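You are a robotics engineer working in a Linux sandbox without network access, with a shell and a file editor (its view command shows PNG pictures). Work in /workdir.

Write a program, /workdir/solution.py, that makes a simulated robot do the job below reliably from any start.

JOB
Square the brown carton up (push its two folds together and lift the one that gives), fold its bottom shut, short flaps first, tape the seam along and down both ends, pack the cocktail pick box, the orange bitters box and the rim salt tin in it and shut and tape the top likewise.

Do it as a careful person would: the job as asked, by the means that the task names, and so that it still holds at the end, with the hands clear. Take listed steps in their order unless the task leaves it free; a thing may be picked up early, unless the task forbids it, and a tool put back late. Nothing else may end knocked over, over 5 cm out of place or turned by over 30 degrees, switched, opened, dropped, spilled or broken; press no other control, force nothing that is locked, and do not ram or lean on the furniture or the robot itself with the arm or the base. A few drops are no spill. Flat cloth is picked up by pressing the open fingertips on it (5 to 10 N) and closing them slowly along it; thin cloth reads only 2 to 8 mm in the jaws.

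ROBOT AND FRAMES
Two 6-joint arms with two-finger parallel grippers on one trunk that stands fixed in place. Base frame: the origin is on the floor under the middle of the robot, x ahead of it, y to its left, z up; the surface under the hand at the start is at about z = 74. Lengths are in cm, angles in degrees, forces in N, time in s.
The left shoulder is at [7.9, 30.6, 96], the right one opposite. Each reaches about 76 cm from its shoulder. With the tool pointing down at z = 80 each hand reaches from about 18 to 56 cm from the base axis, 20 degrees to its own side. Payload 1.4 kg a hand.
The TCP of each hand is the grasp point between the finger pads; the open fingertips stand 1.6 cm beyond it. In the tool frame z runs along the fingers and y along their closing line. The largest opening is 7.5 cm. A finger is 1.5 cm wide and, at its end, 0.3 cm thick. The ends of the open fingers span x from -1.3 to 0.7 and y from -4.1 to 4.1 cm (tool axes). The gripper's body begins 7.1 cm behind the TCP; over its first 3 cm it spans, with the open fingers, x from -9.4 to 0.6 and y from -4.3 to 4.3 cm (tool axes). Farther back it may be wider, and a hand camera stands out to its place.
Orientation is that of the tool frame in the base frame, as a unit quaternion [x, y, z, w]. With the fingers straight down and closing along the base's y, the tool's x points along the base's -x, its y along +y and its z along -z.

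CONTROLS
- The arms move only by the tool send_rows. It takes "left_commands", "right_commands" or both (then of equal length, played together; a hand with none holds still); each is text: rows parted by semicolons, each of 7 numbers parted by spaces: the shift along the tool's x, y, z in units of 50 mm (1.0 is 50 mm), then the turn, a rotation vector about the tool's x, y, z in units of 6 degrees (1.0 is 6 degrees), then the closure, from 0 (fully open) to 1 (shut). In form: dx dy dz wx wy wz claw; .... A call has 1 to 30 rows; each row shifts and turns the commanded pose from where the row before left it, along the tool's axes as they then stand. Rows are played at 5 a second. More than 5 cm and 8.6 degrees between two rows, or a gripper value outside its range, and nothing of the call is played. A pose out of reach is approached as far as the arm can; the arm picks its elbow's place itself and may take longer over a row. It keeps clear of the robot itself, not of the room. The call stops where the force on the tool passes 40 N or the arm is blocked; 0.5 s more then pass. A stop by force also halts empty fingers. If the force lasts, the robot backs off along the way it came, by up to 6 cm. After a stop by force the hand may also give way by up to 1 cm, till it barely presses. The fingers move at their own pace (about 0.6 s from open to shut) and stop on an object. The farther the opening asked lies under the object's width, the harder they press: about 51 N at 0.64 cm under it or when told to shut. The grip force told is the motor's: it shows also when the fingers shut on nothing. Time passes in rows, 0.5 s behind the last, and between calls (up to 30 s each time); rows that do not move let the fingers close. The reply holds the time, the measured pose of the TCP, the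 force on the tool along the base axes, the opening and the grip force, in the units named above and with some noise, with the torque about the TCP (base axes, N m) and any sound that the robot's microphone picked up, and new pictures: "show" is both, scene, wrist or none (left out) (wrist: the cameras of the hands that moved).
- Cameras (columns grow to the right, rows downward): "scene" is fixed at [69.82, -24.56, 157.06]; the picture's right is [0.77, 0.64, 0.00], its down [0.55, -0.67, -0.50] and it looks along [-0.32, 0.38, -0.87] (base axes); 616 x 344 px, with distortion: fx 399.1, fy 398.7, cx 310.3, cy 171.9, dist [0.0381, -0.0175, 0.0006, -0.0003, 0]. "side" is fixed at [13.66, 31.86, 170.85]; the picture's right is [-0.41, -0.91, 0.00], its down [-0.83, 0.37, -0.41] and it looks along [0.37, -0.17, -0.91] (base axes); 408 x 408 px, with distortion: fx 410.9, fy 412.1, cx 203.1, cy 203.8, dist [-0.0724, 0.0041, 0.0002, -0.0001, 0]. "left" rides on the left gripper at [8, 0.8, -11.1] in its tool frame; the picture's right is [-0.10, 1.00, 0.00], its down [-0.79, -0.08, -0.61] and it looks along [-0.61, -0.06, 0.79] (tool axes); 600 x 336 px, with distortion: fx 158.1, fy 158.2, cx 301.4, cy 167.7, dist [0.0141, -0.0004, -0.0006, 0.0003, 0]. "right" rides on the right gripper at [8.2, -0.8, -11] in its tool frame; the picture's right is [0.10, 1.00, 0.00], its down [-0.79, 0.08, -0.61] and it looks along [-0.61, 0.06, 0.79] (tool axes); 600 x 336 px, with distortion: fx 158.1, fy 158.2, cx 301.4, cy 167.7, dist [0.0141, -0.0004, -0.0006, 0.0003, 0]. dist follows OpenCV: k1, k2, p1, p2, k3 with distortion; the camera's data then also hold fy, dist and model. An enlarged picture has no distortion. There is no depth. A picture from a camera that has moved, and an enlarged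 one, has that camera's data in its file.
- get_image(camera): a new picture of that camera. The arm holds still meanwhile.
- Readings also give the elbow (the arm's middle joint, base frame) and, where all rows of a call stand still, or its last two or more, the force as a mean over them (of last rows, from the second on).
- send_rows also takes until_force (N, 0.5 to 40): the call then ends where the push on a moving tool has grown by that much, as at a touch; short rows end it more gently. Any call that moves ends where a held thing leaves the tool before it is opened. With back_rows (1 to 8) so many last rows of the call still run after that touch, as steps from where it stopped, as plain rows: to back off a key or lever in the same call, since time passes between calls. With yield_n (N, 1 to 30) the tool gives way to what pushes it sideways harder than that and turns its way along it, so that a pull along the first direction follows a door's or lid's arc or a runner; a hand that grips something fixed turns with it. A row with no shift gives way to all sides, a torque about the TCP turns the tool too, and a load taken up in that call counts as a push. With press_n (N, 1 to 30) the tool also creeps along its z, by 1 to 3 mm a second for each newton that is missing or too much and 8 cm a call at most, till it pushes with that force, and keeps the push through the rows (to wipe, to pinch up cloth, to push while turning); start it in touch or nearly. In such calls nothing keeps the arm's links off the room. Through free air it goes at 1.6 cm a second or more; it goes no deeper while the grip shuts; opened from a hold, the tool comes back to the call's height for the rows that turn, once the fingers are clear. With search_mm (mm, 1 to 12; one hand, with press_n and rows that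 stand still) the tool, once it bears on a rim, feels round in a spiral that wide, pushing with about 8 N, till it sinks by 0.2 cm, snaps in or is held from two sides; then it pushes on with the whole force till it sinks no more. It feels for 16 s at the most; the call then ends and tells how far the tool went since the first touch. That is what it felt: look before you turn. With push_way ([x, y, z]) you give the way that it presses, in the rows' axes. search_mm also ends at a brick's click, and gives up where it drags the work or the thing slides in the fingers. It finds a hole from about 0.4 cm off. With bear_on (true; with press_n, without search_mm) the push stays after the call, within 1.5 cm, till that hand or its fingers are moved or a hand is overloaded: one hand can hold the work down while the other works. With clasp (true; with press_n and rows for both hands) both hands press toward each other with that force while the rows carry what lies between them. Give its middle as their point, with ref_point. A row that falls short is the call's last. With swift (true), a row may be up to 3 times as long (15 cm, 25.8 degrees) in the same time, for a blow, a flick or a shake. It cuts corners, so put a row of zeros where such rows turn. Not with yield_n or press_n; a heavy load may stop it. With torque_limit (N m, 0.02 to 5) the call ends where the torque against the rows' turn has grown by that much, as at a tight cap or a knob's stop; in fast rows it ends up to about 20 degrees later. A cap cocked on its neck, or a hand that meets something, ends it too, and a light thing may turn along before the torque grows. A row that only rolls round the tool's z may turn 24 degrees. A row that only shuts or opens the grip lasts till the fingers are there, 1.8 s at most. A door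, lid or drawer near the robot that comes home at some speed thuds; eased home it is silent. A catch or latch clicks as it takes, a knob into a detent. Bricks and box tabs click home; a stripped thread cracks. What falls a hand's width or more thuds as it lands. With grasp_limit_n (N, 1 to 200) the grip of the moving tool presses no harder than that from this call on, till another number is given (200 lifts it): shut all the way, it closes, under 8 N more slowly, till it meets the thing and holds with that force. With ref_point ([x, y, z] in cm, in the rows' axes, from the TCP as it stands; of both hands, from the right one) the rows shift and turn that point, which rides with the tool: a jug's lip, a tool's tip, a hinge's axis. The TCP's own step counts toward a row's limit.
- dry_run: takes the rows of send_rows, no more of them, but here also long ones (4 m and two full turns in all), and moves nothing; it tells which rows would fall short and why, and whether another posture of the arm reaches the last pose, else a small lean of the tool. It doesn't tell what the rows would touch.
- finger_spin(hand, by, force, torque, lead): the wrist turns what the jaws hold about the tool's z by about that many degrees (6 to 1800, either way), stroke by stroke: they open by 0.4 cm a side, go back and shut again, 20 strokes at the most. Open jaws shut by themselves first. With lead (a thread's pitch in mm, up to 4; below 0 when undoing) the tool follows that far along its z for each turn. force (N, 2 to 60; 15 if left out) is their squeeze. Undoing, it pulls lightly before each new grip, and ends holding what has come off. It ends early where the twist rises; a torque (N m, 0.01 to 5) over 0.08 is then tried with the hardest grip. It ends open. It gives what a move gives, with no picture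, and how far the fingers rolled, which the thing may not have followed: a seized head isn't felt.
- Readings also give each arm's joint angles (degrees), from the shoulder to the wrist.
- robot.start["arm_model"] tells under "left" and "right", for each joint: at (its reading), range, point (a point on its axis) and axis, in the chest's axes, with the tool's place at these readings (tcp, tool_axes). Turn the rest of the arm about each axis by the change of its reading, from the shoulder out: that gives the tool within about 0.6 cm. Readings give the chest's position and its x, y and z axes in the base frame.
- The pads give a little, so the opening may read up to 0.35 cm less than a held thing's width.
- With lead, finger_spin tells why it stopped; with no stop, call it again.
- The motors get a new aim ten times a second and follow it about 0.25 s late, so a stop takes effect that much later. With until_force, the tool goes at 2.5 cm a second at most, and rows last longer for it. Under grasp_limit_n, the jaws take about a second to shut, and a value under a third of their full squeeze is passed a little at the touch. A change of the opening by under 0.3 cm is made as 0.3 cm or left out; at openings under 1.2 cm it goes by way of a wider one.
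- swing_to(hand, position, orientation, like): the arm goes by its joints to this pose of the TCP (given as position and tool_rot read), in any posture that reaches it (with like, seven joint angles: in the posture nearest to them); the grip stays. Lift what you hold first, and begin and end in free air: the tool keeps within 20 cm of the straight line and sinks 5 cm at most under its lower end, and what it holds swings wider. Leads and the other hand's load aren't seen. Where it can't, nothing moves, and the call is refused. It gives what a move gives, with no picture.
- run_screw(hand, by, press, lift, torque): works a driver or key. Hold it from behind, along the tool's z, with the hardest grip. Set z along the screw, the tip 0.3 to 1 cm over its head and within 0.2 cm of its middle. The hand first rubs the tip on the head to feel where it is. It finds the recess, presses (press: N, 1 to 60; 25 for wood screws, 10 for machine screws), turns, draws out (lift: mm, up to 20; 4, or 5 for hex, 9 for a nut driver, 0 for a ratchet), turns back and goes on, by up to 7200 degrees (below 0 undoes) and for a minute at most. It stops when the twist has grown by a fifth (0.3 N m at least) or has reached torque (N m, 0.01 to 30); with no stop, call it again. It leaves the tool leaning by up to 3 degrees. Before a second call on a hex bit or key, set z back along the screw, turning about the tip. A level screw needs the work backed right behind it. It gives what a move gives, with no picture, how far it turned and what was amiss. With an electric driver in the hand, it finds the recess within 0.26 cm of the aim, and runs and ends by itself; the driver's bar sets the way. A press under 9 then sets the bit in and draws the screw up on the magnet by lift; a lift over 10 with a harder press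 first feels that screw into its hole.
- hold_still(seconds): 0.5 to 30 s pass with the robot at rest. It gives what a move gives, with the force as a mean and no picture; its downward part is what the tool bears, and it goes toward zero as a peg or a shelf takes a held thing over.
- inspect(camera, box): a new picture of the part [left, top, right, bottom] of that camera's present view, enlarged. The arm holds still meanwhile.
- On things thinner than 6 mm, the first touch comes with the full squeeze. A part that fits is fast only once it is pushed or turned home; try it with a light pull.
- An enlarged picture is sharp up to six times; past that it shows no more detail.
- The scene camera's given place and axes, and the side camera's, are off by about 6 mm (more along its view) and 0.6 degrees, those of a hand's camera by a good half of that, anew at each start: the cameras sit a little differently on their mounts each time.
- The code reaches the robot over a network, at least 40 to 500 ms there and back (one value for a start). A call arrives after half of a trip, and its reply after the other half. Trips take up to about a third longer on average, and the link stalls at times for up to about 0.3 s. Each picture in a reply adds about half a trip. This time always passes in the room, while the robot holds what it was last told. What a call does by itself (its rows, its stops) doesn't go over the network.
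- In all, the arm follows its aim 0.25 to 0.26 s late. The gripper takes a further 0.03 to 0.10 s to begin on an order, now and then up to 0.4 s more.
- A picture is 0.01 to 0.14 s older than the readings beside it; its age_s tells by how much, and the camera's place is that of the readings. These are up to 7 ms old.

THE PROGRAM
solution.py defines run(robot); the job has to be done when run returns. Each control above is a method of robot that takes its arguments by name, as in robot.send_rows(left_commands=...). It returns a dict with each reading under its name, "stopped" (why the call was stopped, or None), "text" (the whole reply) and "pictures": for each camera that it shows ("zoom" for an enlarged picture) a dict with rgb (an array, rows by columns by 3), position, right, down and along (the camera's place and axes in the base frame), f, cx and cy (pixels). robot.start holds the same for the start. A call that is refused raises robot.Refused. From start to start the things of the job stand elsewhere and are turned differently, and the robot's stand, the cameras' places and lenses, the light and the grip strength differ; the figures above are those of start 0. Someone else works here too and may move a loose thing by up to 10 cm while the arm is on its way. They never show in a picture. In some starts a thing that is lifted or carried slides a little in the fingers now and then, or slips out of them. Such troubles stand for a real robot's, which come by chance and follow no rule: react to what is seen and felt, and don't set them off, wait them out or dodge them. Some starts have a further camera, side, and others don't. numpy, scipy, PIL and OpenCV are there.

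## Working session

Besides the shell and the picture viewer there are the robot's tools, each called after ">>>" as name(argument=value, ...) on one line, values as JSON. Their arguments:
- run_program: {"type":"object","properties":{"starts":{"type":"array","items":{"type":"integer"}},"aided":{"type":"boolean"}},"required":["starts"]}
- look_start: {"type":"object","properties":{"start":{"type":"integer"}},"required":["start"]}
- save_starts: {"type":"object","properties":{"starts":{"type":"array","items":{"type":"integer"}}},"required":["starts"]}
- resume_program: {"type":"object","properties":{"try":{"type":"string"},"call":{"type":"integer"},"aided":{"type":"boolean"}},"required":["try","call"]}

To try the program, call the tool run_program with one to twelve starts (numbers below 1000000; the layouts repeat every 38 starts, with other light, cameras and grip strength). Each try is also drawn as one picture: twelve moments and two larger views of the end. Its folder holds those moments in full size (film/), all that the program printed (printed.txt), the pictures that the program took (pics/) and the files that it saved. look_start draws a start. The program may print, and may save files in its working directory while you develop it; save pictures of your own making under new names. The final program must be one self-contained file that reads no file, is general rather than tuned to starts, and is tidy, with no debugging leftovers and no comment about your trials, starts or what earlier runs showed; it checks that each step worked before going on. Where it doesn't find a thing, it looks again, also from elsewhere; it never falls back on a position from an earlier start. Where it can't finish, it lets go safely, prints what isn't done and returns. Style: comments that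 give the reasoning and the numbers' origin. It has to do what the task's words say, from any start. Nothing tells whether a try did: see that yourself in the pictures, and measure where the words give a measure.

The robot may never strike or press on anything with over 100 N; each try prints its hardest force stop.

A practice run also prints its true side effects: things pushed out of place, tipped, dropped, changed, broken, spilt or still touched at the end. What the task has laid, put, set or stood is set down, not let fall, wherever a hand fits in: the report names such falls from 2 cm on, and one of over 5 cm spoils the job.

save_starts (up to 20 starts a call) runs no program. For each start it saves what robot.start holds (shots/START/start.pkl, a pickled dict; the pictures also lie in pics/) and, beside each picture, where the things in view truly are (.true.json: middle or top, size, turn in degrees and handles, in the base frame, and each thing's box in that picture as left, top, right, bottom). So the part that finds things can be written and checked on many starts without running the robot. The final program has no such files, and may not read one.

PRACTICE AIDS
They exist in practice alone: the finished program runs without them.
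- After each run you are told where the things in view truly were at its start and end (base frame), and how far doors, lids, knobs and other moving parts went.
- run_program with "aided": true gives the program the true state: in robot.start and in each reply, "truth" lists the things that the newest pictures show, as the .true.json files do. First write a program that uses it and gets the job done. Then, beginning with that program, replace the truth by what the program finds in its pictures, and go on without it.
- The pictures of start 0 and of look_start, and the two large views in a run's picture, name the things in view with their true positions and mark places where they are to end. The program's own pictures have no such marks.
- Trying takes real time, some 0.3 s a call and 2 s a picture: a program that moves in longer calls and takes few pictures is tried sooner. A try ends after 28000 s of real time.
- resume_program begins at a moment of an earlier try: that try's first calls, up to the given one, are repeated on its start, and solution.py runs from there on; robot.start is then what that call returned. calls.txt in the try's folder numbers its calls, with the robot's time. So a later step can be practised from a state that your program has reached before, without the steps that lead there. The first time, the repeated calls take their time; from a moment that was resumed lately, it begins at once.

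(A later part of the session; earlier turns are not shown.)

```bash
cd /workdir/dev; ./F zoom 3 1 99 0.9
```

```text
/workdir/runs/032_start21
207 (10.5, -4.5, -48) |r d -0.2 0.6 -0.6 r3 F 0 1 -4 w2.2 |C 27.3 1.2 86.6 y -67.0 t 90 W 88.8 b 90 92 90 90 t 0 - 1 0
     roller read [11.21 -0.43 -4.44]
209 (9.5, -4.5, -48) |r d -0.4 0.7 -1.1 r2 F -0 5 -5 w2.2 |C 27.6 0.2 86.6 y -66.0 t 90 W 88.8 b 90 92 90 90 t 0 - 1 0
     roller read [10.19 -0.27 -4.81]
211 (9.5, -4.5, -35) |r d -0.2 0.7 -0.9 r2 F -0 4 -4 w2.2 |C 27.8 -0.1 86.6 y -66.0 t 90 W 88.8 b 90 92 90 90 t 0 - 1 0
     roller read [10.06 -0.38 -4.45]
  ! 213 {'heard': 'snap'}
213 (9.5, -4.5, -20) |r d 0.0 0.7 -0.9 r2 F 1 4 -4 w2.2 |C 28.2 -0.8 86.6 y -65.0 t 90 W 88.8 b 90 92 90 90 t 0 - 1 -
     roller read [10.13 -0.48 -4.34]
215 (9.5, -4.5, -5) |r d 0.2 0.9 -0.8 r3 F 0 3 -2 w2.2 |C 28.6 -1.7 86.6 y -65.0 t 90 W 88.8 b 90 92 90 90 t 0 - 1 -
     roller read [10.59 -0.58 -3.91]
217 (15, 2, -25) |r d -0.2 0.8 -0.8 r3 F -0 -3 -5 w2.2 |C 28.6 -1.7 86.6 y -65.0 t 90 W 88.8 b 90 92 90 90 t 0 - 1 0
     roller read [15.74 -0.21  2.13]
6
```

View /workdir/view/p.png

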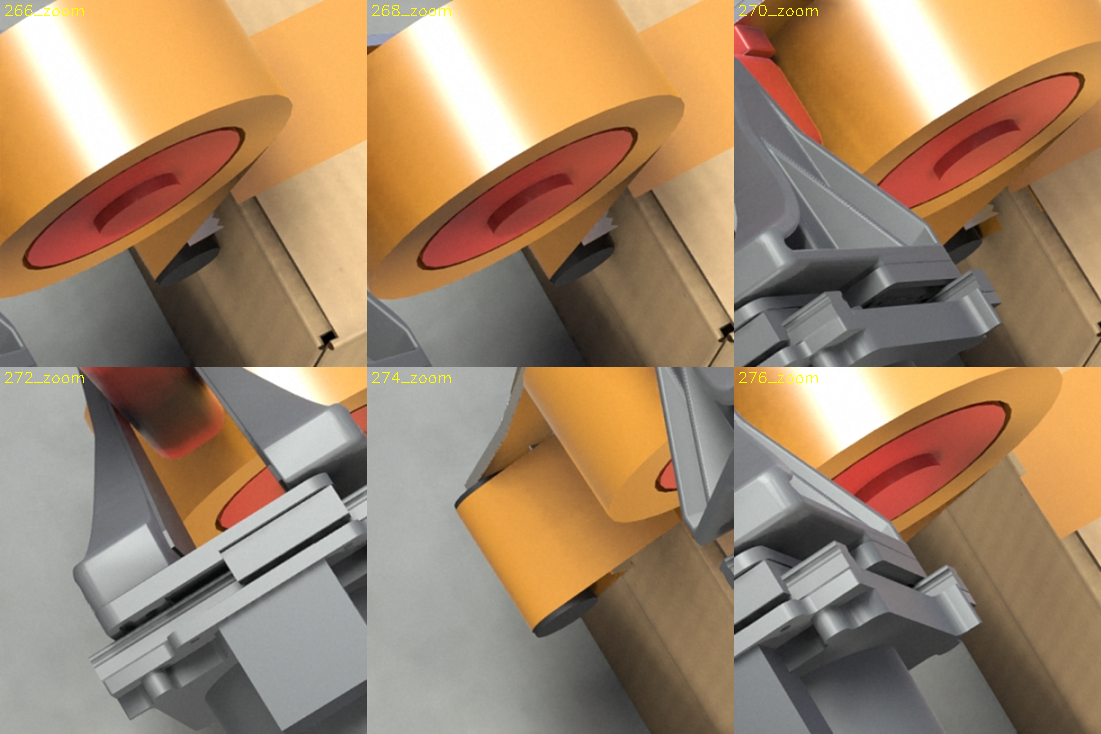

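```bash
cd /workdir/dev; cat kin.py; echo ------; cat rob.py; echo ------; cat build.py; cat L F; ls
```

```text
import numpy as np
from scipy.spatial.transform import Rotation

TABLE = 74.0
EX, EY, EZ = np.eye(3)
HANDS = ("left", "right")


def vec(*a):
    return np.array(a, float)


def unit(v):
    v = np.asarray(v, float)
    return v / np.linalg.norm(v, axis=-1, keepdims=True)


def pose(p=(0, 0, 0), r=np.eye(3)):
    t = np.eye(4)
    t[:3, :3], t[:3, 3] = r, p
    return t


def shift(*p):
    return pose(p if len(p) == 3 else p[0])


def turn(axis, degrees, about=(0, 0, 0)):
    r = Rotation.from_rotvec(unit(axis) * np.radians(degrees)).as_matrix()
    return pose(np.asarray(about) - r @ about, r)


def inv(t):
    return pose(-t[:3, :3].T @ t[:3, 3], t[:3, :3].T)


def at(t, p):
    return np.asarray(p, float) @ t[:3, :3].T + t[:3, 3]


def axes(z, x):
    z = unit(z)
    x = unit(np.asarray(x, float) - z * (z @ x))
    return np.column_stack([x, np.cross(z, x), z])


def rotvec(t):
    return Rotation.from_matrix(t[:3, :3]).as_rotvec(degrees=True)


def blend(a, b, s):
    r = Rotation.from_rotvec(rotvec(inv(a) @ b) * s, degrees=True).as_matrix()
    return pose(a[:3, 3] + s * (b[:3, 3] - a[:3, 3]), a[:3, :3] @ r)


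def sin(d):
    return np.sin(np.radians(d))


def cos(d):
    return np.cos(np.radians(d))


def wrap(d):
    return (d + 180) % 360 - 180


def angle(y, x):
    return np.degrees(np.arctan2(y, x))


MOUNT = {"left": vec(6, 30, 96), "right": vec(6, -30, 96)}
LOW = vec(-148, -88, 2, -88, -88, -118)
HIGH = vec(148, 118, 175, 88, 88, 118)


def joints(hand, t):
    """azimuth, shoulder, elbow, wrist pitch, wrist side swing, roll; t may be a stack of poses"""
    x, z = t[..., :3, 0], t[..., :3, 2]
    w = t[..., :3, 3] - 4.4 * x - 16.63 * z - MOUNT[hand]
    az = angle(w[..., 1], w[..., 0])
    out = np.stack([cos(az), sin(az), 0 * az], -1)
    side = np.cross(EZ, out)
    dot = lambda a, b: (a * b).sum(-1)
    pitch = wrap(angle(dot(z, out), z[..., 2]) - 130) + 130
    swing = np.degrees(np.arcsin(np.clip(dot(z, side), -1, 1)))
    x0 = cos(pitch)[..., None] * out - sin(pitch)[..., None] * EZ
    roll = angle(dot(np.cross(x0, x), z), dot(x0, x))
    r = dot(w, out) - 2.0 - 7.4 * sin(pitch)
    h = w[..., 2] - 7.4 * cos(pitch)
    c = (r * r + h * h - 26.4 ** 2 - 25.22 ** 2) / (2 * 26.4 * 25.22)
    bend = np.degrees(np.arccos(np.clip(c, -1, 1)))
    shoulder = angle(r, h) - angle(25.22 * sin(bend), 26.4 + 25.22 * cos(bend))
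    elbow = bend + 13.76
    return np.stack([az, shoulder, elbow - 200 * np.maximum(c - 1, 0), pitch - shoulder - elbow, swing, roll], -1)


def margin(hand, t):
    q = joints(hand, t)
    return np.minimum(q - np.where(LOW == 2, 25, LOW), HIGH - q).min(-1)


def chain(hand, q):
    """tool pose, and a point and the direction of every joint's axis"""
    t, points, ways = shift(MOUNT[hand]), [], []
    for step, axis, a in (((0, 0, 0), EZ, q[0]), ((2, 0, 0), EY, q[1]), ((0, 0, 26.4), EY, q[2]), ((-6, 0, 24.5), EY, q[3]), ((0, 0, 7.4), -EX, q[4]), ((0, 0, 0), EZ, q[5])):
        t = t @ shift(step)
        points.append(t[:3, 3])
        ways.append(t[:3, :3] @ axis)
        t = t @ turn(axis, a)
    return t @ shift(4.4, 0, 16.63), np.array(points), np.array(ways)


STIFF = vec(260, 260, 260, 12, 12, 10)


def loaded(hand, t, force, point=(0, 0, 1.6), moment=(0, 0, 0)):
    """the pose to command so that the tool stays at t while its point pushes with force"""
    q = joints(hand, t)
    _, points, ways = chain(hand, q)
    torque = (ways * (np.cross(at(t, point) - points, force) / 100 + moment)).sum(1)
    return chain(hand, q + np.degrees(torque / STIFF))[0]
------
import pickle, cv2
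np.set_printoptions(precision=2, suppress=True, linewidth=200)

_LOG = []
def print(*a):
    _LOG.append(' '.join(str(x) for x in a))

def down(p, yaw=0, pitch=0, side=0):
    return pose(p, (turn(EZ, yaw) @ turn(EX, side) @ turn(EY, -pitch))[:3, :3] @ axes(-EZ, -EX))

def tip(t):
    return t @ shift(0, 0, -1.6)

class Rig:
    def __init__(self, robot, state=None):
        self.robot = robot
        self.last = robot.start
        self.n = 0
        self.truth = {}
        self.aim = {h: self.read(h) for h in HANDS}
        self.grip = {h: 1 - self.last[h + "_width"] / 7.5 for h in HANDS}
        self.grip = {h: float(np.clip(g, 0, 1)) for h, g in self.grip.items()}
        self.log = []
        self.mem = {}
        if state is not None:
            self.aim = {h: np.array(state['aim'][h]) for h in HANDS}; self.grip = dict(state['grip']); self.n = state['n']; self.mem = state['mem']
        self.note(robot.start, 0)

    def note(self, r, k=1):
        self.n += k
        if "left_position" in r: self.last = r
        for t in r.get('truth', []): self.truth[t['name']] = t
        import copy
        self.log.append(dict(n=self.n, aim={h: self.aim[h].copy() for h in HANDS}, grip=dict(self.grip), mem=copy.deepcopy(self.mem), r={k: v for k, v in r.items() if k != 'pictures'}))
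        return r

    def dump(self):
        pickle.dump(self.log, open('log.pkl', 'wb'))
        open('log.txt', 'w').write('\n'.join(_LOG) + '\n')

    def read(self, h):
        return pose(self.last[h + "_position"], Rotation.from_quat(self.last[h + "_tool_rot"]).as_matrix())

    def sync(self):
        for h in HANDS: self.aim[h] = self.read(h)

    def force(self, h):
        return np.array(self.last[h + "_ft_force"])

    def move(self, left=None, right=None, speed=20, spin=40, grip=None, wait=0, **options):
        ways = {h: (w if isinstance(w, list) else [w]) for h, w in (("left", left), ("right", right)) if w is not None}
        count = max([len(w) for w in ways.values()] + [1])
        for h, g in (grip or {}).items():
            self.grip[h] = g
            ways.setdefault(h, [self.aim[h]] * count)
        steps = {h: [] for h in ways}
        before = dict(self.aim)
        for k in range(count):
            n = 1
            for h in ways:
                d = inv(before[h]) @ ways[h][k]
                n = max(n, np.linalg.norm(d[:3, 3]) / (speed / 5), np.linalg.norm(rotvec(d)) / (spin / 5))
            n = int(np.ceil(n - 1e-6))
            for h in ways:
                steps[h] += [blend(before[h], ways[h][k], (i + 1) / n) for i in range(n)]
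                before[h] = ways[h][k]
        for h in ways: steps[h] += [before[h]] * wait
        for h in ways:
            m = margin(h, np.array(steps[h]))
            if m.min() < 1: print('  ! margin', h, joints(h, steps[h][int(m.argmin())]))
        total = len(next(iter(steps.values())))
        for a in range(0, total, 30):
            text = {}
            for h in ways:
                rows = []
                for t in steps[h][a:a + 30]:
                    d = inv(self.aim[h]) @ t
                    rows.append(" ".join("%.5f" % v for v in [*(d[:3, 3] / 5), *(rotvec(d) / 6), self.grip[h]]))
                    self.aim[h] = t
                text[h + "_commands"] = "; ".join(rows)
            r = self.note(self.robot.send_rows(**text, **options))
            odd = {k: v for k, v in r.items() if k not in self.robot_keys() and v and not k.startswith('stopped in') and k != 'stops so far'}
            if odd: print('  !', self.n, str(odd).replace('the force on the tool', 'F').replace(', approached as far as the arm can', '')[:150])
            for h in ways:
                if r["stopped"] or any("out of reach" in k for k in r):
                    self.aim[h] = loaded(h, self.read(h), -self.force(h), (0, 0, 0), -np.array(r[h + '_wrist_torque']))
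            self.log[-1]['aim'] = {h: self.aim[h].copy() for h in HANDS}
            if r["stopped"]: break
        return r

    def robot_keys(self):
        return ['text', 'time', 'truth', 'pictures', 'chest position', 'chest axes'] + [h + k for h in HANDS for k in ('_position', '_tool_rot', '_ft_force', '_wrist_torque', '_width', '_gripper_force', '_joint angles', '_elbow', '_mean force', " joints allow a turn about the tool's z of")]

    def tell(self, label='', hands=HANDS, c=False):
        s = '%d %s' % (self.n, label)
        f = lambda v, k='%.1f': ' '.join(k % x for x in v)
        for h in hands:
            m = self.read(h)
            s += ' |%s d %s r%.0f F %s w%.1f' % (h[0], f(m[:3, 3] - self.aim[h][:3, 3]), np.linalg.norm(rotvec(inv(self.aim[h]) @ m)), f(self.force(h), '%.0f'), self.last[h + '_width'])
        print(s + (' ' + self.carton(False) if c else ''))

    def look(self, cam):
        return self.note(self.robot.get_image(camera=cam))['pictures'][cam]

    def zoom(self, cam, P, half):
        p = self.cams[cam] if cam in ('scene', 'side') else self.look(cam)
        d = np.array(P) - p['position']; z = d @ p['along']
        u, v, r = p['cx'] + p['f'] * (d @ p['right']) / z, p['cy'] + p['f'] * (d @ p['down']) / z, half * p['f'] / z
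        H, W = p['rgb'].shape[:2]
        try:
            return self.note(self.robot.inspect(camera=cam, box=[int(max(u - r, 0)), int(max(v - r, 0)), int(min(u + r, W)), int(min(v + r, H))]))['pictures']['zoom']
        except self.robot.Refused as e:
            print('zoom refused', e)

    def carton(self, show=True):
        T = {t['name']: t for t in self.log[-1]['r'].get('truth', [])}
        a = lambda k: '%d' % round(T['brown carton ' + k]['now']) if 'brown carton ' + k in T else '-'
        c = T.get('brown carton', {})
        s = ' '.join(str(x) for x in ['|C', *c.get('centre', []), 'y', c.get('yaw'), 't', c.get('tilt'), 'W', T.get('brown carton left wall', T.get('brown carton right wall', {})).get('now'), 'b', *[a(k + ' bottom flap') for k in ('left', 'right', 'front', 'back')], 't', *[a(k + ' top flap') for k in ('left', 'right', 'front', 'back')]])
        if show: print(s)
        return s

    def wall(self):
        return self.truth['brown carton left wall']['now']

def gunpose(g):
    t = g.truth['red tape gun']
    G = shift(t['centre']) @ turn(EZ, t['yaw'])
    return '|G %s y %s t %s roller %s' % (t['centre'], t['yaw'], t['tilt'], at(G, (14.1, -5, 0)))

def standing(g, z=91.65):
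    c = g.truth['brown carton']
    R = turn(EZ, c['yaw'] + 90)
    return shift(c['centre'][0], c['centre'][1], z) @ R @ shift(7.7, 0, 0)

def arc(a, h, r=5.7, gap=.2):
    return h - r * sin(a) + gap * cos(a), r * cos(a) + gap * sin(a)

def jpath(h, a, b, n=8):
    qa, qb = joints(h, a), joints(h, b)
    return [chain(h, qa + (qb - qa) * s)[0] for s in np.linspace(0, 1, n + 1)[1:]]

def gunat(s, z, psi):  # seam frame: x = travel
    return shift(s, 0, z) @ turn(EY, -psi) @ pose((0, 0, 0), np.column_stack([-EZ, -EX, EY])) @ shift(-14.1, 5, 0)

def weigh(t, H, f, w=3.6):
    """command so that the gun's roller pushes with f while the hand carries the gun"""
    P = at(inv(H), (14.1, -5, 0)); M = at(inv(H), (2.5, -.5, 0))
    return loaded('right', t, f + w * EZ, P, np.cross(at(t, M) - at(t, P), w * EZ) / 100)
------
"""build.py exp.py [rundir call]: glue the parts into solution.py; with rundir and call, embed the aims of that moment"""
import sys,pickle,base64
parts=['kin.py','rob.py']+sys.argv[1].split(',')
state=None
if len(sys.argv)>2:
    log=pickle.load(open(f'/workdir/runs/{sys.argv[2]}/log.pkl','rb'))
    e=[e for e in log if e['n']==int(sys.argv[3])][-1]
    state={k:e[k] for k in ('n','aim','grip','mem')}
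s='\n'.join(open('/workdir/dev/'+p).read() for p in parts)
s+=f'''
import base64
STATE=pickle.loads(base64.b64decode({base64.b64encode(pickle.dumps(state))!r}))
def run(robot):
    g=Rig(robot,STATE)
    g.cams=dict(robot.start['pictures'])
    try:
        if STATE:
            for c in ('scene','side'): g.cams[c]=g.look(c)
        main(g)
    finally:
        g.dump()
'''
open('/workdir/solution.py','w').write(s)
#!/bin/bash
d=/workdir/runs/${1:-$(ls /workdir/runs | tail -1)}; echo $d; cut -c1-260 $d/log.txt
#!/bin/bash
# log + pictures of the last run
cd /workdir/dev; ./L; if [ -z "$1" ]; then python3 -c "
import cv2,os
d='/workdir/runs/'+sorted(os.listdir('/workdir/runs'))[-1]
cv2.imwrite('/workdir/view/p.png',cv2.imread(d+'/film.png')[:600])"; else python3 pics.py last "$@"; fi
F
L
build.py
common.py
e1.py
e10.py
e11.py
e12.py
e13.py
e14.py
e14h.txt
e2.py
e3.py
e4.py
e5.py
e6.py
e7.py
e8.py
e9.py
kin.py
pics.py
rob.py
s1.py
s2.py
```

```bash
cd /workdir; cd dev; for f in e12.py e13.py e14.py e14h.txt; do echo "=== $f"; cat $f; done; cat common.py
```

```text
=== e12.py
def main(g):
    g.move(left=shift(0, 0, 3) @ g.aim['left'])
    C = standing(g)
    Lh = lambda y, z: C @ tip(down((0, y, z), -90, 45))
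    g.move(left=Lh(3, 8)); g.tell(c=1)
    for z, f, w in ((3, 0, 7.5), (2.5, 3, 7.5), (1.5, 9, 6.5), (.2, 12, 6), (.2, 16, 6)):
        g.move(left=loaded('left', Lh(3, z + .4), -f * EZ), speed=4, spin=15, wait=2, grip=dict(left=1 - w / 7.5)); g.tell('f%d' % f, ['left'], c=1)
    g.zoom('scene', (35, 5, 92), 22); g.look('scene')
    t = g.truth['red tape gun']
    G = shift(t['centre']) @ turn(EZ, t['yaw'])
    H = down((-8, -1.7, 0), 0, 10)
    g.move(right=[G @ shift(0, 0, 7) @ H, G @ H], speed=12)
    g.move(grip={'right': 1}, wait=5)
    up = shift(0, 0, 1.5)
    g.move(right=[up @ G @ turn(EZ, a) @ H for a in range(0, -91, -15)] + [G @ turn(EZ, -90) @ H], speed=10); print(gunpose(g))
    g.move(grip={'right': 0}, wait=4)
    g.move(right=shift(0, 0, 7) @ g.aim['right']); print(gunpose(g))
    t = g.truth['red tape gun']
    G = shift(t['centre']) @ turn(EZ, t['yaw'])
    H = down((-6.5, -1.7, 0), 180, 0)
    g.move(right=[G @ shift(0, 0, 7) @ down((-7, -1.7, 0), 90), G @ shift(0, 0, 7) @ H, G @ H], speed=12)
    g.move(grip={'right': 1}, wait=5); g.tell(c=1)
    g.move(right=shift(0, 0, 7) @ g.aim['right'], speed=10); print(gunpose(g))
    g.look('scene')
=== e13.py
def main(g):
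    S = shift(34.4, 4.25, 91.9) @ turn(EZ, 113)
    H = down((-6.5, -1.7, 0), 180, 0)
    R = lambda s, z, psi, fs=0, fz=0: weigh(S @ gunat(s, z, psi) @ H, H, S[:3, :3] @ vec(fs, 0, fz))
    def step(*a, pic=0, **k):
        g.move(right=R(*a), speed=4, spin=15, wait=1); g.tell(str(a), ['right'], c=1)
        t = g.truth['red tape gun']
        print('     gun err', at(inv(S), t['centre']) - gunat(*a[:3])[:3, 3], 'roller read', at(inv(S) @ g.read('right') @ inv(H), (14.1, -5, 0)))
        if pic: g.zoom('scene', at(S, (-10, 0, 0)), 9)
    a = shift(0, 0, 9) @ g.aim['right']
    g.move(right=[a] + jpath('right', a, R(-18, 0, 15)))
    step(-13, -4.5, 15, pic=1)
    step(-12, -4.5, 15, 3, pic=1)
    step(-12, -2, 15, 3)
    step(-12, 0, 15, 3, pic=1)
    step(-11, 1.4, 15, 1, -1)
    step(-8, 1.3, 15, 0, -4, pic=1)
    step(-6, 4, 15, 0, 0, pic=1)
=== e14.py
def main(g):
    S = shift(34.4, 4.25, 91.9) @ turn(EZ, 113)
    H = down((-6.5, -1.7, 0), 180, 0)
    R = lambda s, z, psi, fs=0, fz=0: weigh(S @ gunat(s, z, psi) @ H, H, S[:3, :3] @ vec(fs, 0, fz))
    def step(*a, pic=0, **k):
        g.move(right=R(*a), speed=4, spin=15, wait=1); g.tell(str(a), ['right'], c=1)
        print('     roller read', at(inv(S) @ g.read('right') @ inv(H), (14.1, -5, 0)))
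        if pic: g.zoom('side', at(S, (11, 0, -3)), 6)
    step(10.5, -4.5, -48, pic=1)
    step(9.5, -4.5, -48, pic=1)
    step(9.5, -4.5, -35, pic=1)
    step(9.5, -4.5, -20, pic=1)
    step(9.5, -4.5, -5, pic=1)
    step(15, 2, -25, pic=1)
=== e14h.txt
def main(g):
    S = shift(34.4, 4.25, 91.9) @ turn(EZ, 113)
    H = down((-6.5, -1.7, 0), 180, 0)
    R = lambda s, z, psi, fs=0, fz=0: weigh(S @ gunat(s, z, psi) @ H, H, S[:3, :3] @ vec(fs, 0, fz))
    def step(*a, pic=0, **k):
        g.move(right=R(*a), speed=4, spin=15, wait=1); g.tell(str(a), ['right'], c=1)
        print('     roller read', at(inv(S) @ g.read('right') @ inv(H), (14.1, -5, 0)))
        if pic: g.zoom('side', at(S, (11, 0, -3)), 6)
import json,pickle,glob,numpy as np,cv2
def truth(n):
    T={}
    for f in sorted(glob.glob(f'/workdir/shots/{n}/pics/*.true.json')):
        for t in json.load(open(f))['things']: T[t['name']]=t
    return T
def start(n): return pickle.load(open(f'/workdir/shots/{n}/start.pkl','rb'))
def save(name,rgb): cv2.imwrite('/workdir/view/'+name,np.ascontiguousarray(rgb[...,::-1]) if rgb.ndim==3 else rgb)
def grid(ims,cols):
    h=max(i.shape[0] for i in ims);w=max(i.shape[1] for i in ims)
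    rows=(len(ims)+cols-1)//cols
    G=np.zeros((rows*h,cols*w,3),np.uint8)
    for k,i in enumerate(ims):
        if i.ndim==2:i=np.dstack([i]*3)
        G[k//cols*h:k//cols*h+i.shape[0],k%cols*w:k%cols*w+i.shape[1]]=i
    return G
def loadpic(f):
    p=json.load(open(f[:-4]+'.json'))
    for k in ('position','right','down','along'): p[k]=np.array(p[k])
    p['rgb']=cv2.imread(f)[...,::-1].copy()
    return p
def project(p,P):
    d=np.asarray(P,float)-p['position'];z=d@p['along'];x=d@p['right']/z;y=d@p['down']/z
    k1,k2,p1,p2,k3=p.get('dist',[0]*5);r=x*x+y*y;s=1+k1*r+k2*r*r+k3*r**3
    return np.stack([p['cx']+p['f']*(x*s+2*p1*x*y+p2*(r+2*x*x)),p['cy']+p.get('fy',p['f'])*(y*s+p1*(r+2*y*y)+2*p2*x*y)],-1)
def ortho(p,O,A,B,ar,br,res=30,step=1):
    a=np.arange(ar[0],ar[1],1/res);b=np.arange(br[1],br[0],-1/res)
    P=np.array(O)+a[None,:,None]*np.array(A)+b[:,None,None]*np.array(B)
    uv=project(p,P).astype(np.float32)
    im=cv2.remap(p['rgb'],uv[...,0],uv[...,1],cv2.INTER_CUBIC)
    for i in range(int(np.ceil(ar[0])),int(ar[1])+1):
        for j in range(int(np.ceil(br[0])),int(br[1])+1):
            if i%step==0 and j%step==0: cv2.circle(im,(int((i-ar[0])*res),int((br[1]-j)*res)),2 if i%5==0 and j%5==0 else 1,(0,255,255),-1)
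        if i%5==0: cv2.putText(im,str(i),(int((i-ar[0])*res),12),0,0.45,(255,255,0),1)
    for j in range(int(np.ceil(br[0])),int(br[1])+1):
        if j%5==0: cv2.putText(im,str(j),(0,int((br[1]-j)*res)),0,0.45,(255,255,0),1)
    return im
```

```bash
cd /workdir/dev; for f in e2.py e3.py e4.py e7.py e8.py e9.py e10.py e11.py pics.py; do echo "=== $f"; cat $f; done; ls /workdir/runs/032 /workdir/runs/032/film; cat /workdir/runs/032/printed.txt | head
```

```text
=== e2.py
def main(g):
    c = g.truth['brown carton']
    F = shift(c['centre'][0], c['centre'][1], TABLE) @ turn(EZ, c['yaw'] + 90)
    Lp = lambda y, z, s=33: F @ tip(down((0, y, z), side=-s))
    Rp = lambda y, z, s=33: F @ tip(down((0, y, z), side=s))
    g.move(left=Lp(11.5, 6), right=Rp(-27.5, 6), grip={'left': 1, 'right': 1})
    for hl, hr, who in [(0, .6, 'r'), (0, .6, 'l'), (0, .8, 'r'), (0, .4, 'r'), (.25, .6, 'r'), (.25, .8, 'l')]:
        c = g.truth['brown carton']
        F = shift(c['centre'][0], c['centre'][1], TABLE) @ turn(EZ, c['yaw'] + 90)
        g.move(left=Lp(11.5, 2), right=Rp(-26.7, 2))
        g.move(left=Lp(11.2, -.1), right=Rp(-26.7, -.4), speed=5, wait=2)
        zl, zr = [at(g.read(h), (0, 0, 1.6))[2] - TABLE for h in HANDS]
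        print('==', hl, hr, who, 'table %.2f %.2f' % (zl, zr))
        g.move(left=[Lp(11.2, zl + hl)] * 2, right=[Rp(-26.7, zr + hr), Rp(-25.3, zr + hr)], speed=4, wait=1)
        for f, up in ((6, 0), (15, 0), (15, 3), (27, 3), (27, 6), (4, 0)):
            ul, ur = (up, 0) if who == 'l' else (0, up)
            way = unit(F[:3, 1] * 36 + EZ * (ul - ur))
            g.move(left=loaded('left', Lp(11.2, zl + hl + ul), -f * way), right=loaded('right', Rp(-25.3, zr + hr + ur), f * way), speed=4, spin=15, wait=1)
            print('f%d up%d' % (f, up), 'h %.2f %.2f' % tuple(at(g.read(h), (0, 0, 1.6))[2] - TABLE - z for h, z in zip(HANDS, (zl, zr))), g.force('right').round(), g.carton(False)[:44])
            if g.wall() > 4: break
        if g.wall() > 4: break
        g.move(left=Lp(11.5, zl + .3), right=Rp(-26.5, zr + hr), speed=8)
        g.move(left=Lp(11.5, 2), right=Rp(-26.7, 2))
    g.carton()
=== e3.py
def main(g):
    c = g.truth['brown carton']
    F = shift(c['centre'][0], c['centre'][1], TABLE) @ turn(EZ, c['yaw'] + 90)
    def pair(th, f):
        a, b = max(th - 90, 0), min(th, 90)
        A = vec(0, -10.5 + 21 * cos(a), .35 + 21 * sin(a)); C = vec(0, -10.5 - 15 * cos(b), .35 + 15 * sin(b))
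        way = F[:3, :3] @ unit(A - C)
        return (loaded('left', F @ tip(down(A + [0, .4, 0.1], side=-33 - min(th, 90) / 12)), -f * way), loaded('right', F @ tip(down(C + [0, -.2, -.1], side=33)), f * way))
    for th, f in [(20, 8), (35, 6), (50, 4), (70, 3), (90, 3), (100, 3), (110, 3), (120, 3), (130, 3), (130, 0), (120, 0), (110, 0), (100, 0), (90, 0)]:
        l, r = pair(th, f)
        g.move(left=l, right=r, speed=5, wait=1); g.tell('a%d' % th, c=1)
    g.move(left=shift(0, 2, 1) @ l, right=shift(0, -6, 2) @ r, speed=5); g.carton()
    g.note(g.robot.hold_still(seconds=20)); g.carton()
=== e4.py
def main(g):
    F = shift(35.1, 13.0, TABLE) @ turn(EZ, 0)
    def pair(th, f):
        a, b = max(th - 90, 0), min(th, 90)
        A = vec(0, -10.5 + 21 * cos(a), .35 + 21 * sin(a)); C = vec(0, -10.5 - 15 * cos(b), .35 + 15 * sin(b))
        way = F[:3, :3] @ unit(A - C)
        return (loaded('left', F @ tip(down(A + [0, .4, 0.1], side=-33 - min(th, 90) / 12)), -f * way), loaded('right', F @ tip(down(C + [0, -.2, -.1], side=33)), f * way))
    for th, f in [(140, 3), (147, 3), (154, 3)]:
        l, r = pair(th, f)
        g.move(left=l, right=r, speed=5, wait=1); g.tell('a%d' % th, c=1)
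    g.zoom('scene',(35,10,88),22)
    for th, f in [(140, 1), (120, 0), (105, 0), (90, 0)]:
        l, r = pair(th, f)
        g.move(left=l, right=r, speed=5, wait=1); g.tell('a%d' % th, c=1)
    g.move(left=shift(0, 2, 1) @ l, right=shift(0, -6, 2) @ r, speed=5); g.carton()
    g.zoom('scene',(35,10,88),22)
=== e7.py
def main(g):
    c = g.truth['brown carton']
    C = shift(c['centre'][0], c['centre'][1] + .15, TABLE + 7.85) @ turn(EZ, c['yaw'] + 90)
    def pinch(C, gap, f, pitch):
        w = C[:3, 1]
        return dict(left=loaded('left', C @ tip(down((0, 10.85 + gap, 0), 0, 0, 0)) @ shift(0, 0, 1.6) @ turn(EY, -pitch) @ turn(EX, 40) @ shift(0, 0, -1.6), -f * w),
                    right=loaded('right', C @ tip(down((0, -10.85 - gap, 0))) @ shift(0, 0, 1.6) @ turn(EY, -pitch) @ turn(EX, -40) @ shift(0, 0, -1.6), f * w))
    def go(*ps, **k):
        g.move(left=[p['left'] for p in ps], right=[p['right'] for p in ps], **k); g.tell(c=1)
    go(pinch(shift(0, 0, 4) @ C, 2.5, 0, 30), pinch(C, 2, 0, 55))
    go(pinch(C, .2, 6, 55), speed=4, spin=15, wait=1)
    g.zoom('scene', (35, 10, 84), 25)
    D = shift(37, 5, TABLE + 16)
    go(pinch(shift(0, 0, 8) @ C, .2, 6, 55), pinch(D, .2, 6, 55), speed=8)
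    go(*[pinch(D @ turn(EY, a), .2, 6, 55) for a in range(10, 91, 10)], spin=25)
    g.zoom('scene', (35, 10, 84), 25)
    E = shift(37, 5, TABLE + 12.7) @ turn(EY, 90)
    go(pinch(E, .2, 6, 55), speed=4, wait=1)
    go(pinch(E, 2, 0, 55), speed=4, wait=1)
    g.zoom('scene', (35, 10, 84), 25); g.zoom('side', (35, 10, 84), 25)
=== e8.py
def main(g):
    g.sync()
    C = shift(36.0, 4.75, 91.3) @ turn(EZ, -1)
    def pair(a, r=5.5, gap=.45, tilt=None):
        t = tilt if tilt is not None else np.interp(a, [0, 90, 125], [50, 35, 15])
        y, z = 10.65 - r * sin(a) + gap * cos(a), r * cos(a) + gap * sin(a)
        return dict(left=C @ tip(down((-3, 11.1, -1.2), side=-40)), right=C @ tip(down((-3, -y, z), side=t)))
    def go(*ps, **k):
        g.move(left=[p['left'] for p in ps], right=[p['right'] for p in ps], **k); g.tell(c=1)
    go(pair(0, -4, 3), pair(0, 5, 2))
    for a in (45, 90, 110, 125):
        for w in (0, 40):
            go(*[pair(b) for b in np.linspace(a - 60 if a > 45 else 0, a, 5)], speed=6, wait=w)
            go(*[pair(b) for b in np.linspace(a, a - 60 if a > 45 else 0, 3)])
    g.zoom('scene', (35, 5, 92), 22); g.zoom('side', (35, 5, 92), 22)
=== e9.py
def main(g):
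    C = standing(g)
    def go(*ps, **k):
        g.move(left=[p['left'] for p in ps], right=[p['right'] for p in ps], **k); g.tell(c=1)
    Lt = lambda *p, pitch=0, f=(0, 0, 0): loaded('left', C @ tip(down(p, -18, side=-45, pitch=pitch)), C[:3, :3] @ vec(*f))
    Rt = lambda *p, pitch=0, f=(0, 0, 0): loaded('right', C @ tip(down(p, side=10, pitch=pitch)), C[:3, :3] @ vec(*f))
    def front(a, f=5, **k):
        x, z = arc(a, 7.7, 6.3, **k)
        return dict(left=Lt(8.7, 0, -1.5, f=(-f * cos(a), 0, 0)), right=Rt(-x - .5, 0, z, pitch=30, f=(f * cos(a), 0, -f * sin(a))))
    g.move(left=[Lt(3, 6, 9)], right=[Rt(-11, -8, 9, pitch=30)], grip=dict(left=1, right=1))
    go(dict(left=Lt(11, 2, 7), right=Rt(-9, 0, 7, pitch=30)), dict(left=Lt(10.5, 0, -1.5), right=Rt(-9, 0, 7, pitch=30)), front(27, 0, gap=1))
    for a, f in ((35, 2), (50, 5), (65, 5), (80, 5)): go(front(a, f), speed=5)
    go(front(90, 7), speed=5, wait=15)
    go(front(70, 0), front(45, 0))
    g.move(right=[Rt(-8, -4, 9, pitch=30), down((30, -25, 95))], left=[Lt(11, 0, -1), Lt(11, 2, 7)])
    C = standing(g)
    Lh = lambda y, z: C @ tip(down((0, y, z), -90, 45))
    g.move(left=[Lt(3, 6, 9), Lh(5, 8)]); g.move(left=Lh(5, 5), grip=dict(left=0, right=0)); g.tell(c=1)
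    for z, f in ((3, 0), (2, 2), (1, 6), (.2, 10), (.2, 14), (.2, 18)):
        g.move(left=loaded('left', Lh(5, z + .4), -f * EZ), speed=4, spin=15, wait=2); g.tell('f%d' % f, ['left'], c=1)
    g.zoom('scene', (35, 5, 92), 22); g.zoom('side', (35, 5, 92), 22)
=== e10.py
def main(g):
    C = shift(35.3, 5.2, 91.3) @ turn(EZ, -1)
    def go(*ps, **k):
        g.move(left=[p['left'] for p in ps], right=[p['right'] for p in ps], **k); g.tell(c=1)
    def both(y, z, t=0):
        return dict(left=C @ tip(down((-4.3, y, z), side=-t)), right=C @ tip(down((-4.3, -y, z), side=t)))
    G = lambda w: dict(grip={h: 1 - w / 7.5 for h in HANDS})
    go(both(8.4, 4), **G(5.8))
    go(both(8.4, -1), speed=5)
    go(both(8.7, -2.5), speed=4, **G(5))
    g.zoom('scene', (35, 5, 92), 22)
    go(both(9.2, -3.5), speed=4, wait=1, **G(4))
    go(both(9.5, -4.2), speed=4, wait=1, **G(3.2))
    go(both(9.8, -4.6), speed=4, wait=1, **G(2.4))
    go(both(10.1, -4.8), speed=4, wait=1, **G(1.8))
    g.zoom('scene', (35, 5, 92), 22)
    go(both(9.2, -3.5), speed=4, wait=1, **G(4))
    go(both(8.4, 4), **G(5.8))
    g.zoom('scene', (35, 5, 92), 22); g.zoom('side', (35, 5, 92), 22)
=== e11.py
def main(g):
    c = g.truth['brown carton']
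    def go(*ps, **k):
        g.move(left=[p['left'] for p in ps], right=[p['right'] for p in ps], **k); g.tell(c=1)
        print('      tips', [at(g.read(h), (0, 0, 1.6)) for h in HANDS])
    for name, (yaw, pitch, side) in dict(a=(0, 0, 35), b=(60, 60, 0)).items():
        c = g.truth['brown carton']
        C = shift(c['centre'][0], c['centre'][1] + .15, TABLE) @ turn(EZ, c['yaw'] + 90)
        def pinch(z, gap, f, fz):
            w = C[:3, 1]
            return dict(left=loaded('left', C @ tip(down((0, 10.85 + gap, z), -yaw, pitch, -side)), -f * w - fz * EZ),
                        right=loaded('right', C @ tip(down((0, -10.85 - gap, z), yaw, pitch, side)), f * w - fz * EZ))
        print(name)
        go(pinch(12, 3, 0, 0)); go(pinch(11, .3, 10, 0), speed=4, spin=15)
        for fz in (2, 4, 6, 8, 10, 13):
            go(pinch(11, .3, 10, fz), wait=5)
        go(pinch(11, 3, 0, 0))
=== pics.py
"""pics.py run pattern [cols] [from] [to] [scale]: contact sheet of a run's pictures"""
import sys,os
from common import *
run=sys.argv[1]
if run=='last': run=sorted(os.listdir('/workdir/runs'))[-1]
fs=sorted(f for p in sys.argv[2].split(',') for f in glob.glob(f'/workdir/runs/{run}/pics/*{p}*.png') if not os.path.basename(f).startswith('000'))
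a=sys.argv[3:]+[None]*4
cols=int(a[0] or 3); fs=fs[int(a[1] or 0):int(a[2] or 999)]; sc=float(a[3] or 1)
ims=[]
for f in fs:
    im=cv2.imread(f)[...,::-1].copy()
    if sc!=1: im=cv2.resize(im,None,fx=sc,fy=sc,interpolation=cv2.INTER_AREA)
    cv2.putText(im,os.path.basename(f)[:-4],(3,15),0,0.5,(255,255,0),1);ims.append(im)
save('p.png',grid(ims,cols));print(len(fs))ls: cannot access '/workdir/runs/032': No such file or directory
ls: cannot access '/workdir/runs/032/film': No such file or directory
cat: /workdir/runs/032/printed.txt: No such file or directory
```

View /workdir/runs/032/film.png

```text
The path /workdir/runs/032/film.png does not exist. Please provide a valid path.
```

```bash
cd /workdir; ls; ls runs | tail -40; d=runs/$(ls runs | tail -1); ls $d $d/film
```

```text
dev
pics
runs
shots
solution.py
start0
view
003_start21
003_start4
004_start21
005_start4
006_start21
007_start21
008_start21
009_start21
010_start21
011_start21
012_start21
013_start21
014_start21
015_start21
016_start21
017_start21
018_start21
019_start21
020_start21
021_start21
022_start21
023_start21
024_start21
025_start21
026_start21
027_start21
028_start21
029_start21
030_start21
031_start21
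032_start21
runs/032_start21:
calls.txt
film
film.png
log.pkl
log.txt
pics
printed.txt
solution.py

runs/032_start21/film:
00_305s.png
01_305s.png
02_305s.png
03_319s.png
04_319s.png
05_319s.png
06_319s.png
07_319s.png
08_319s.png
09_335s.png
10_335s.png
11_335s.png
```

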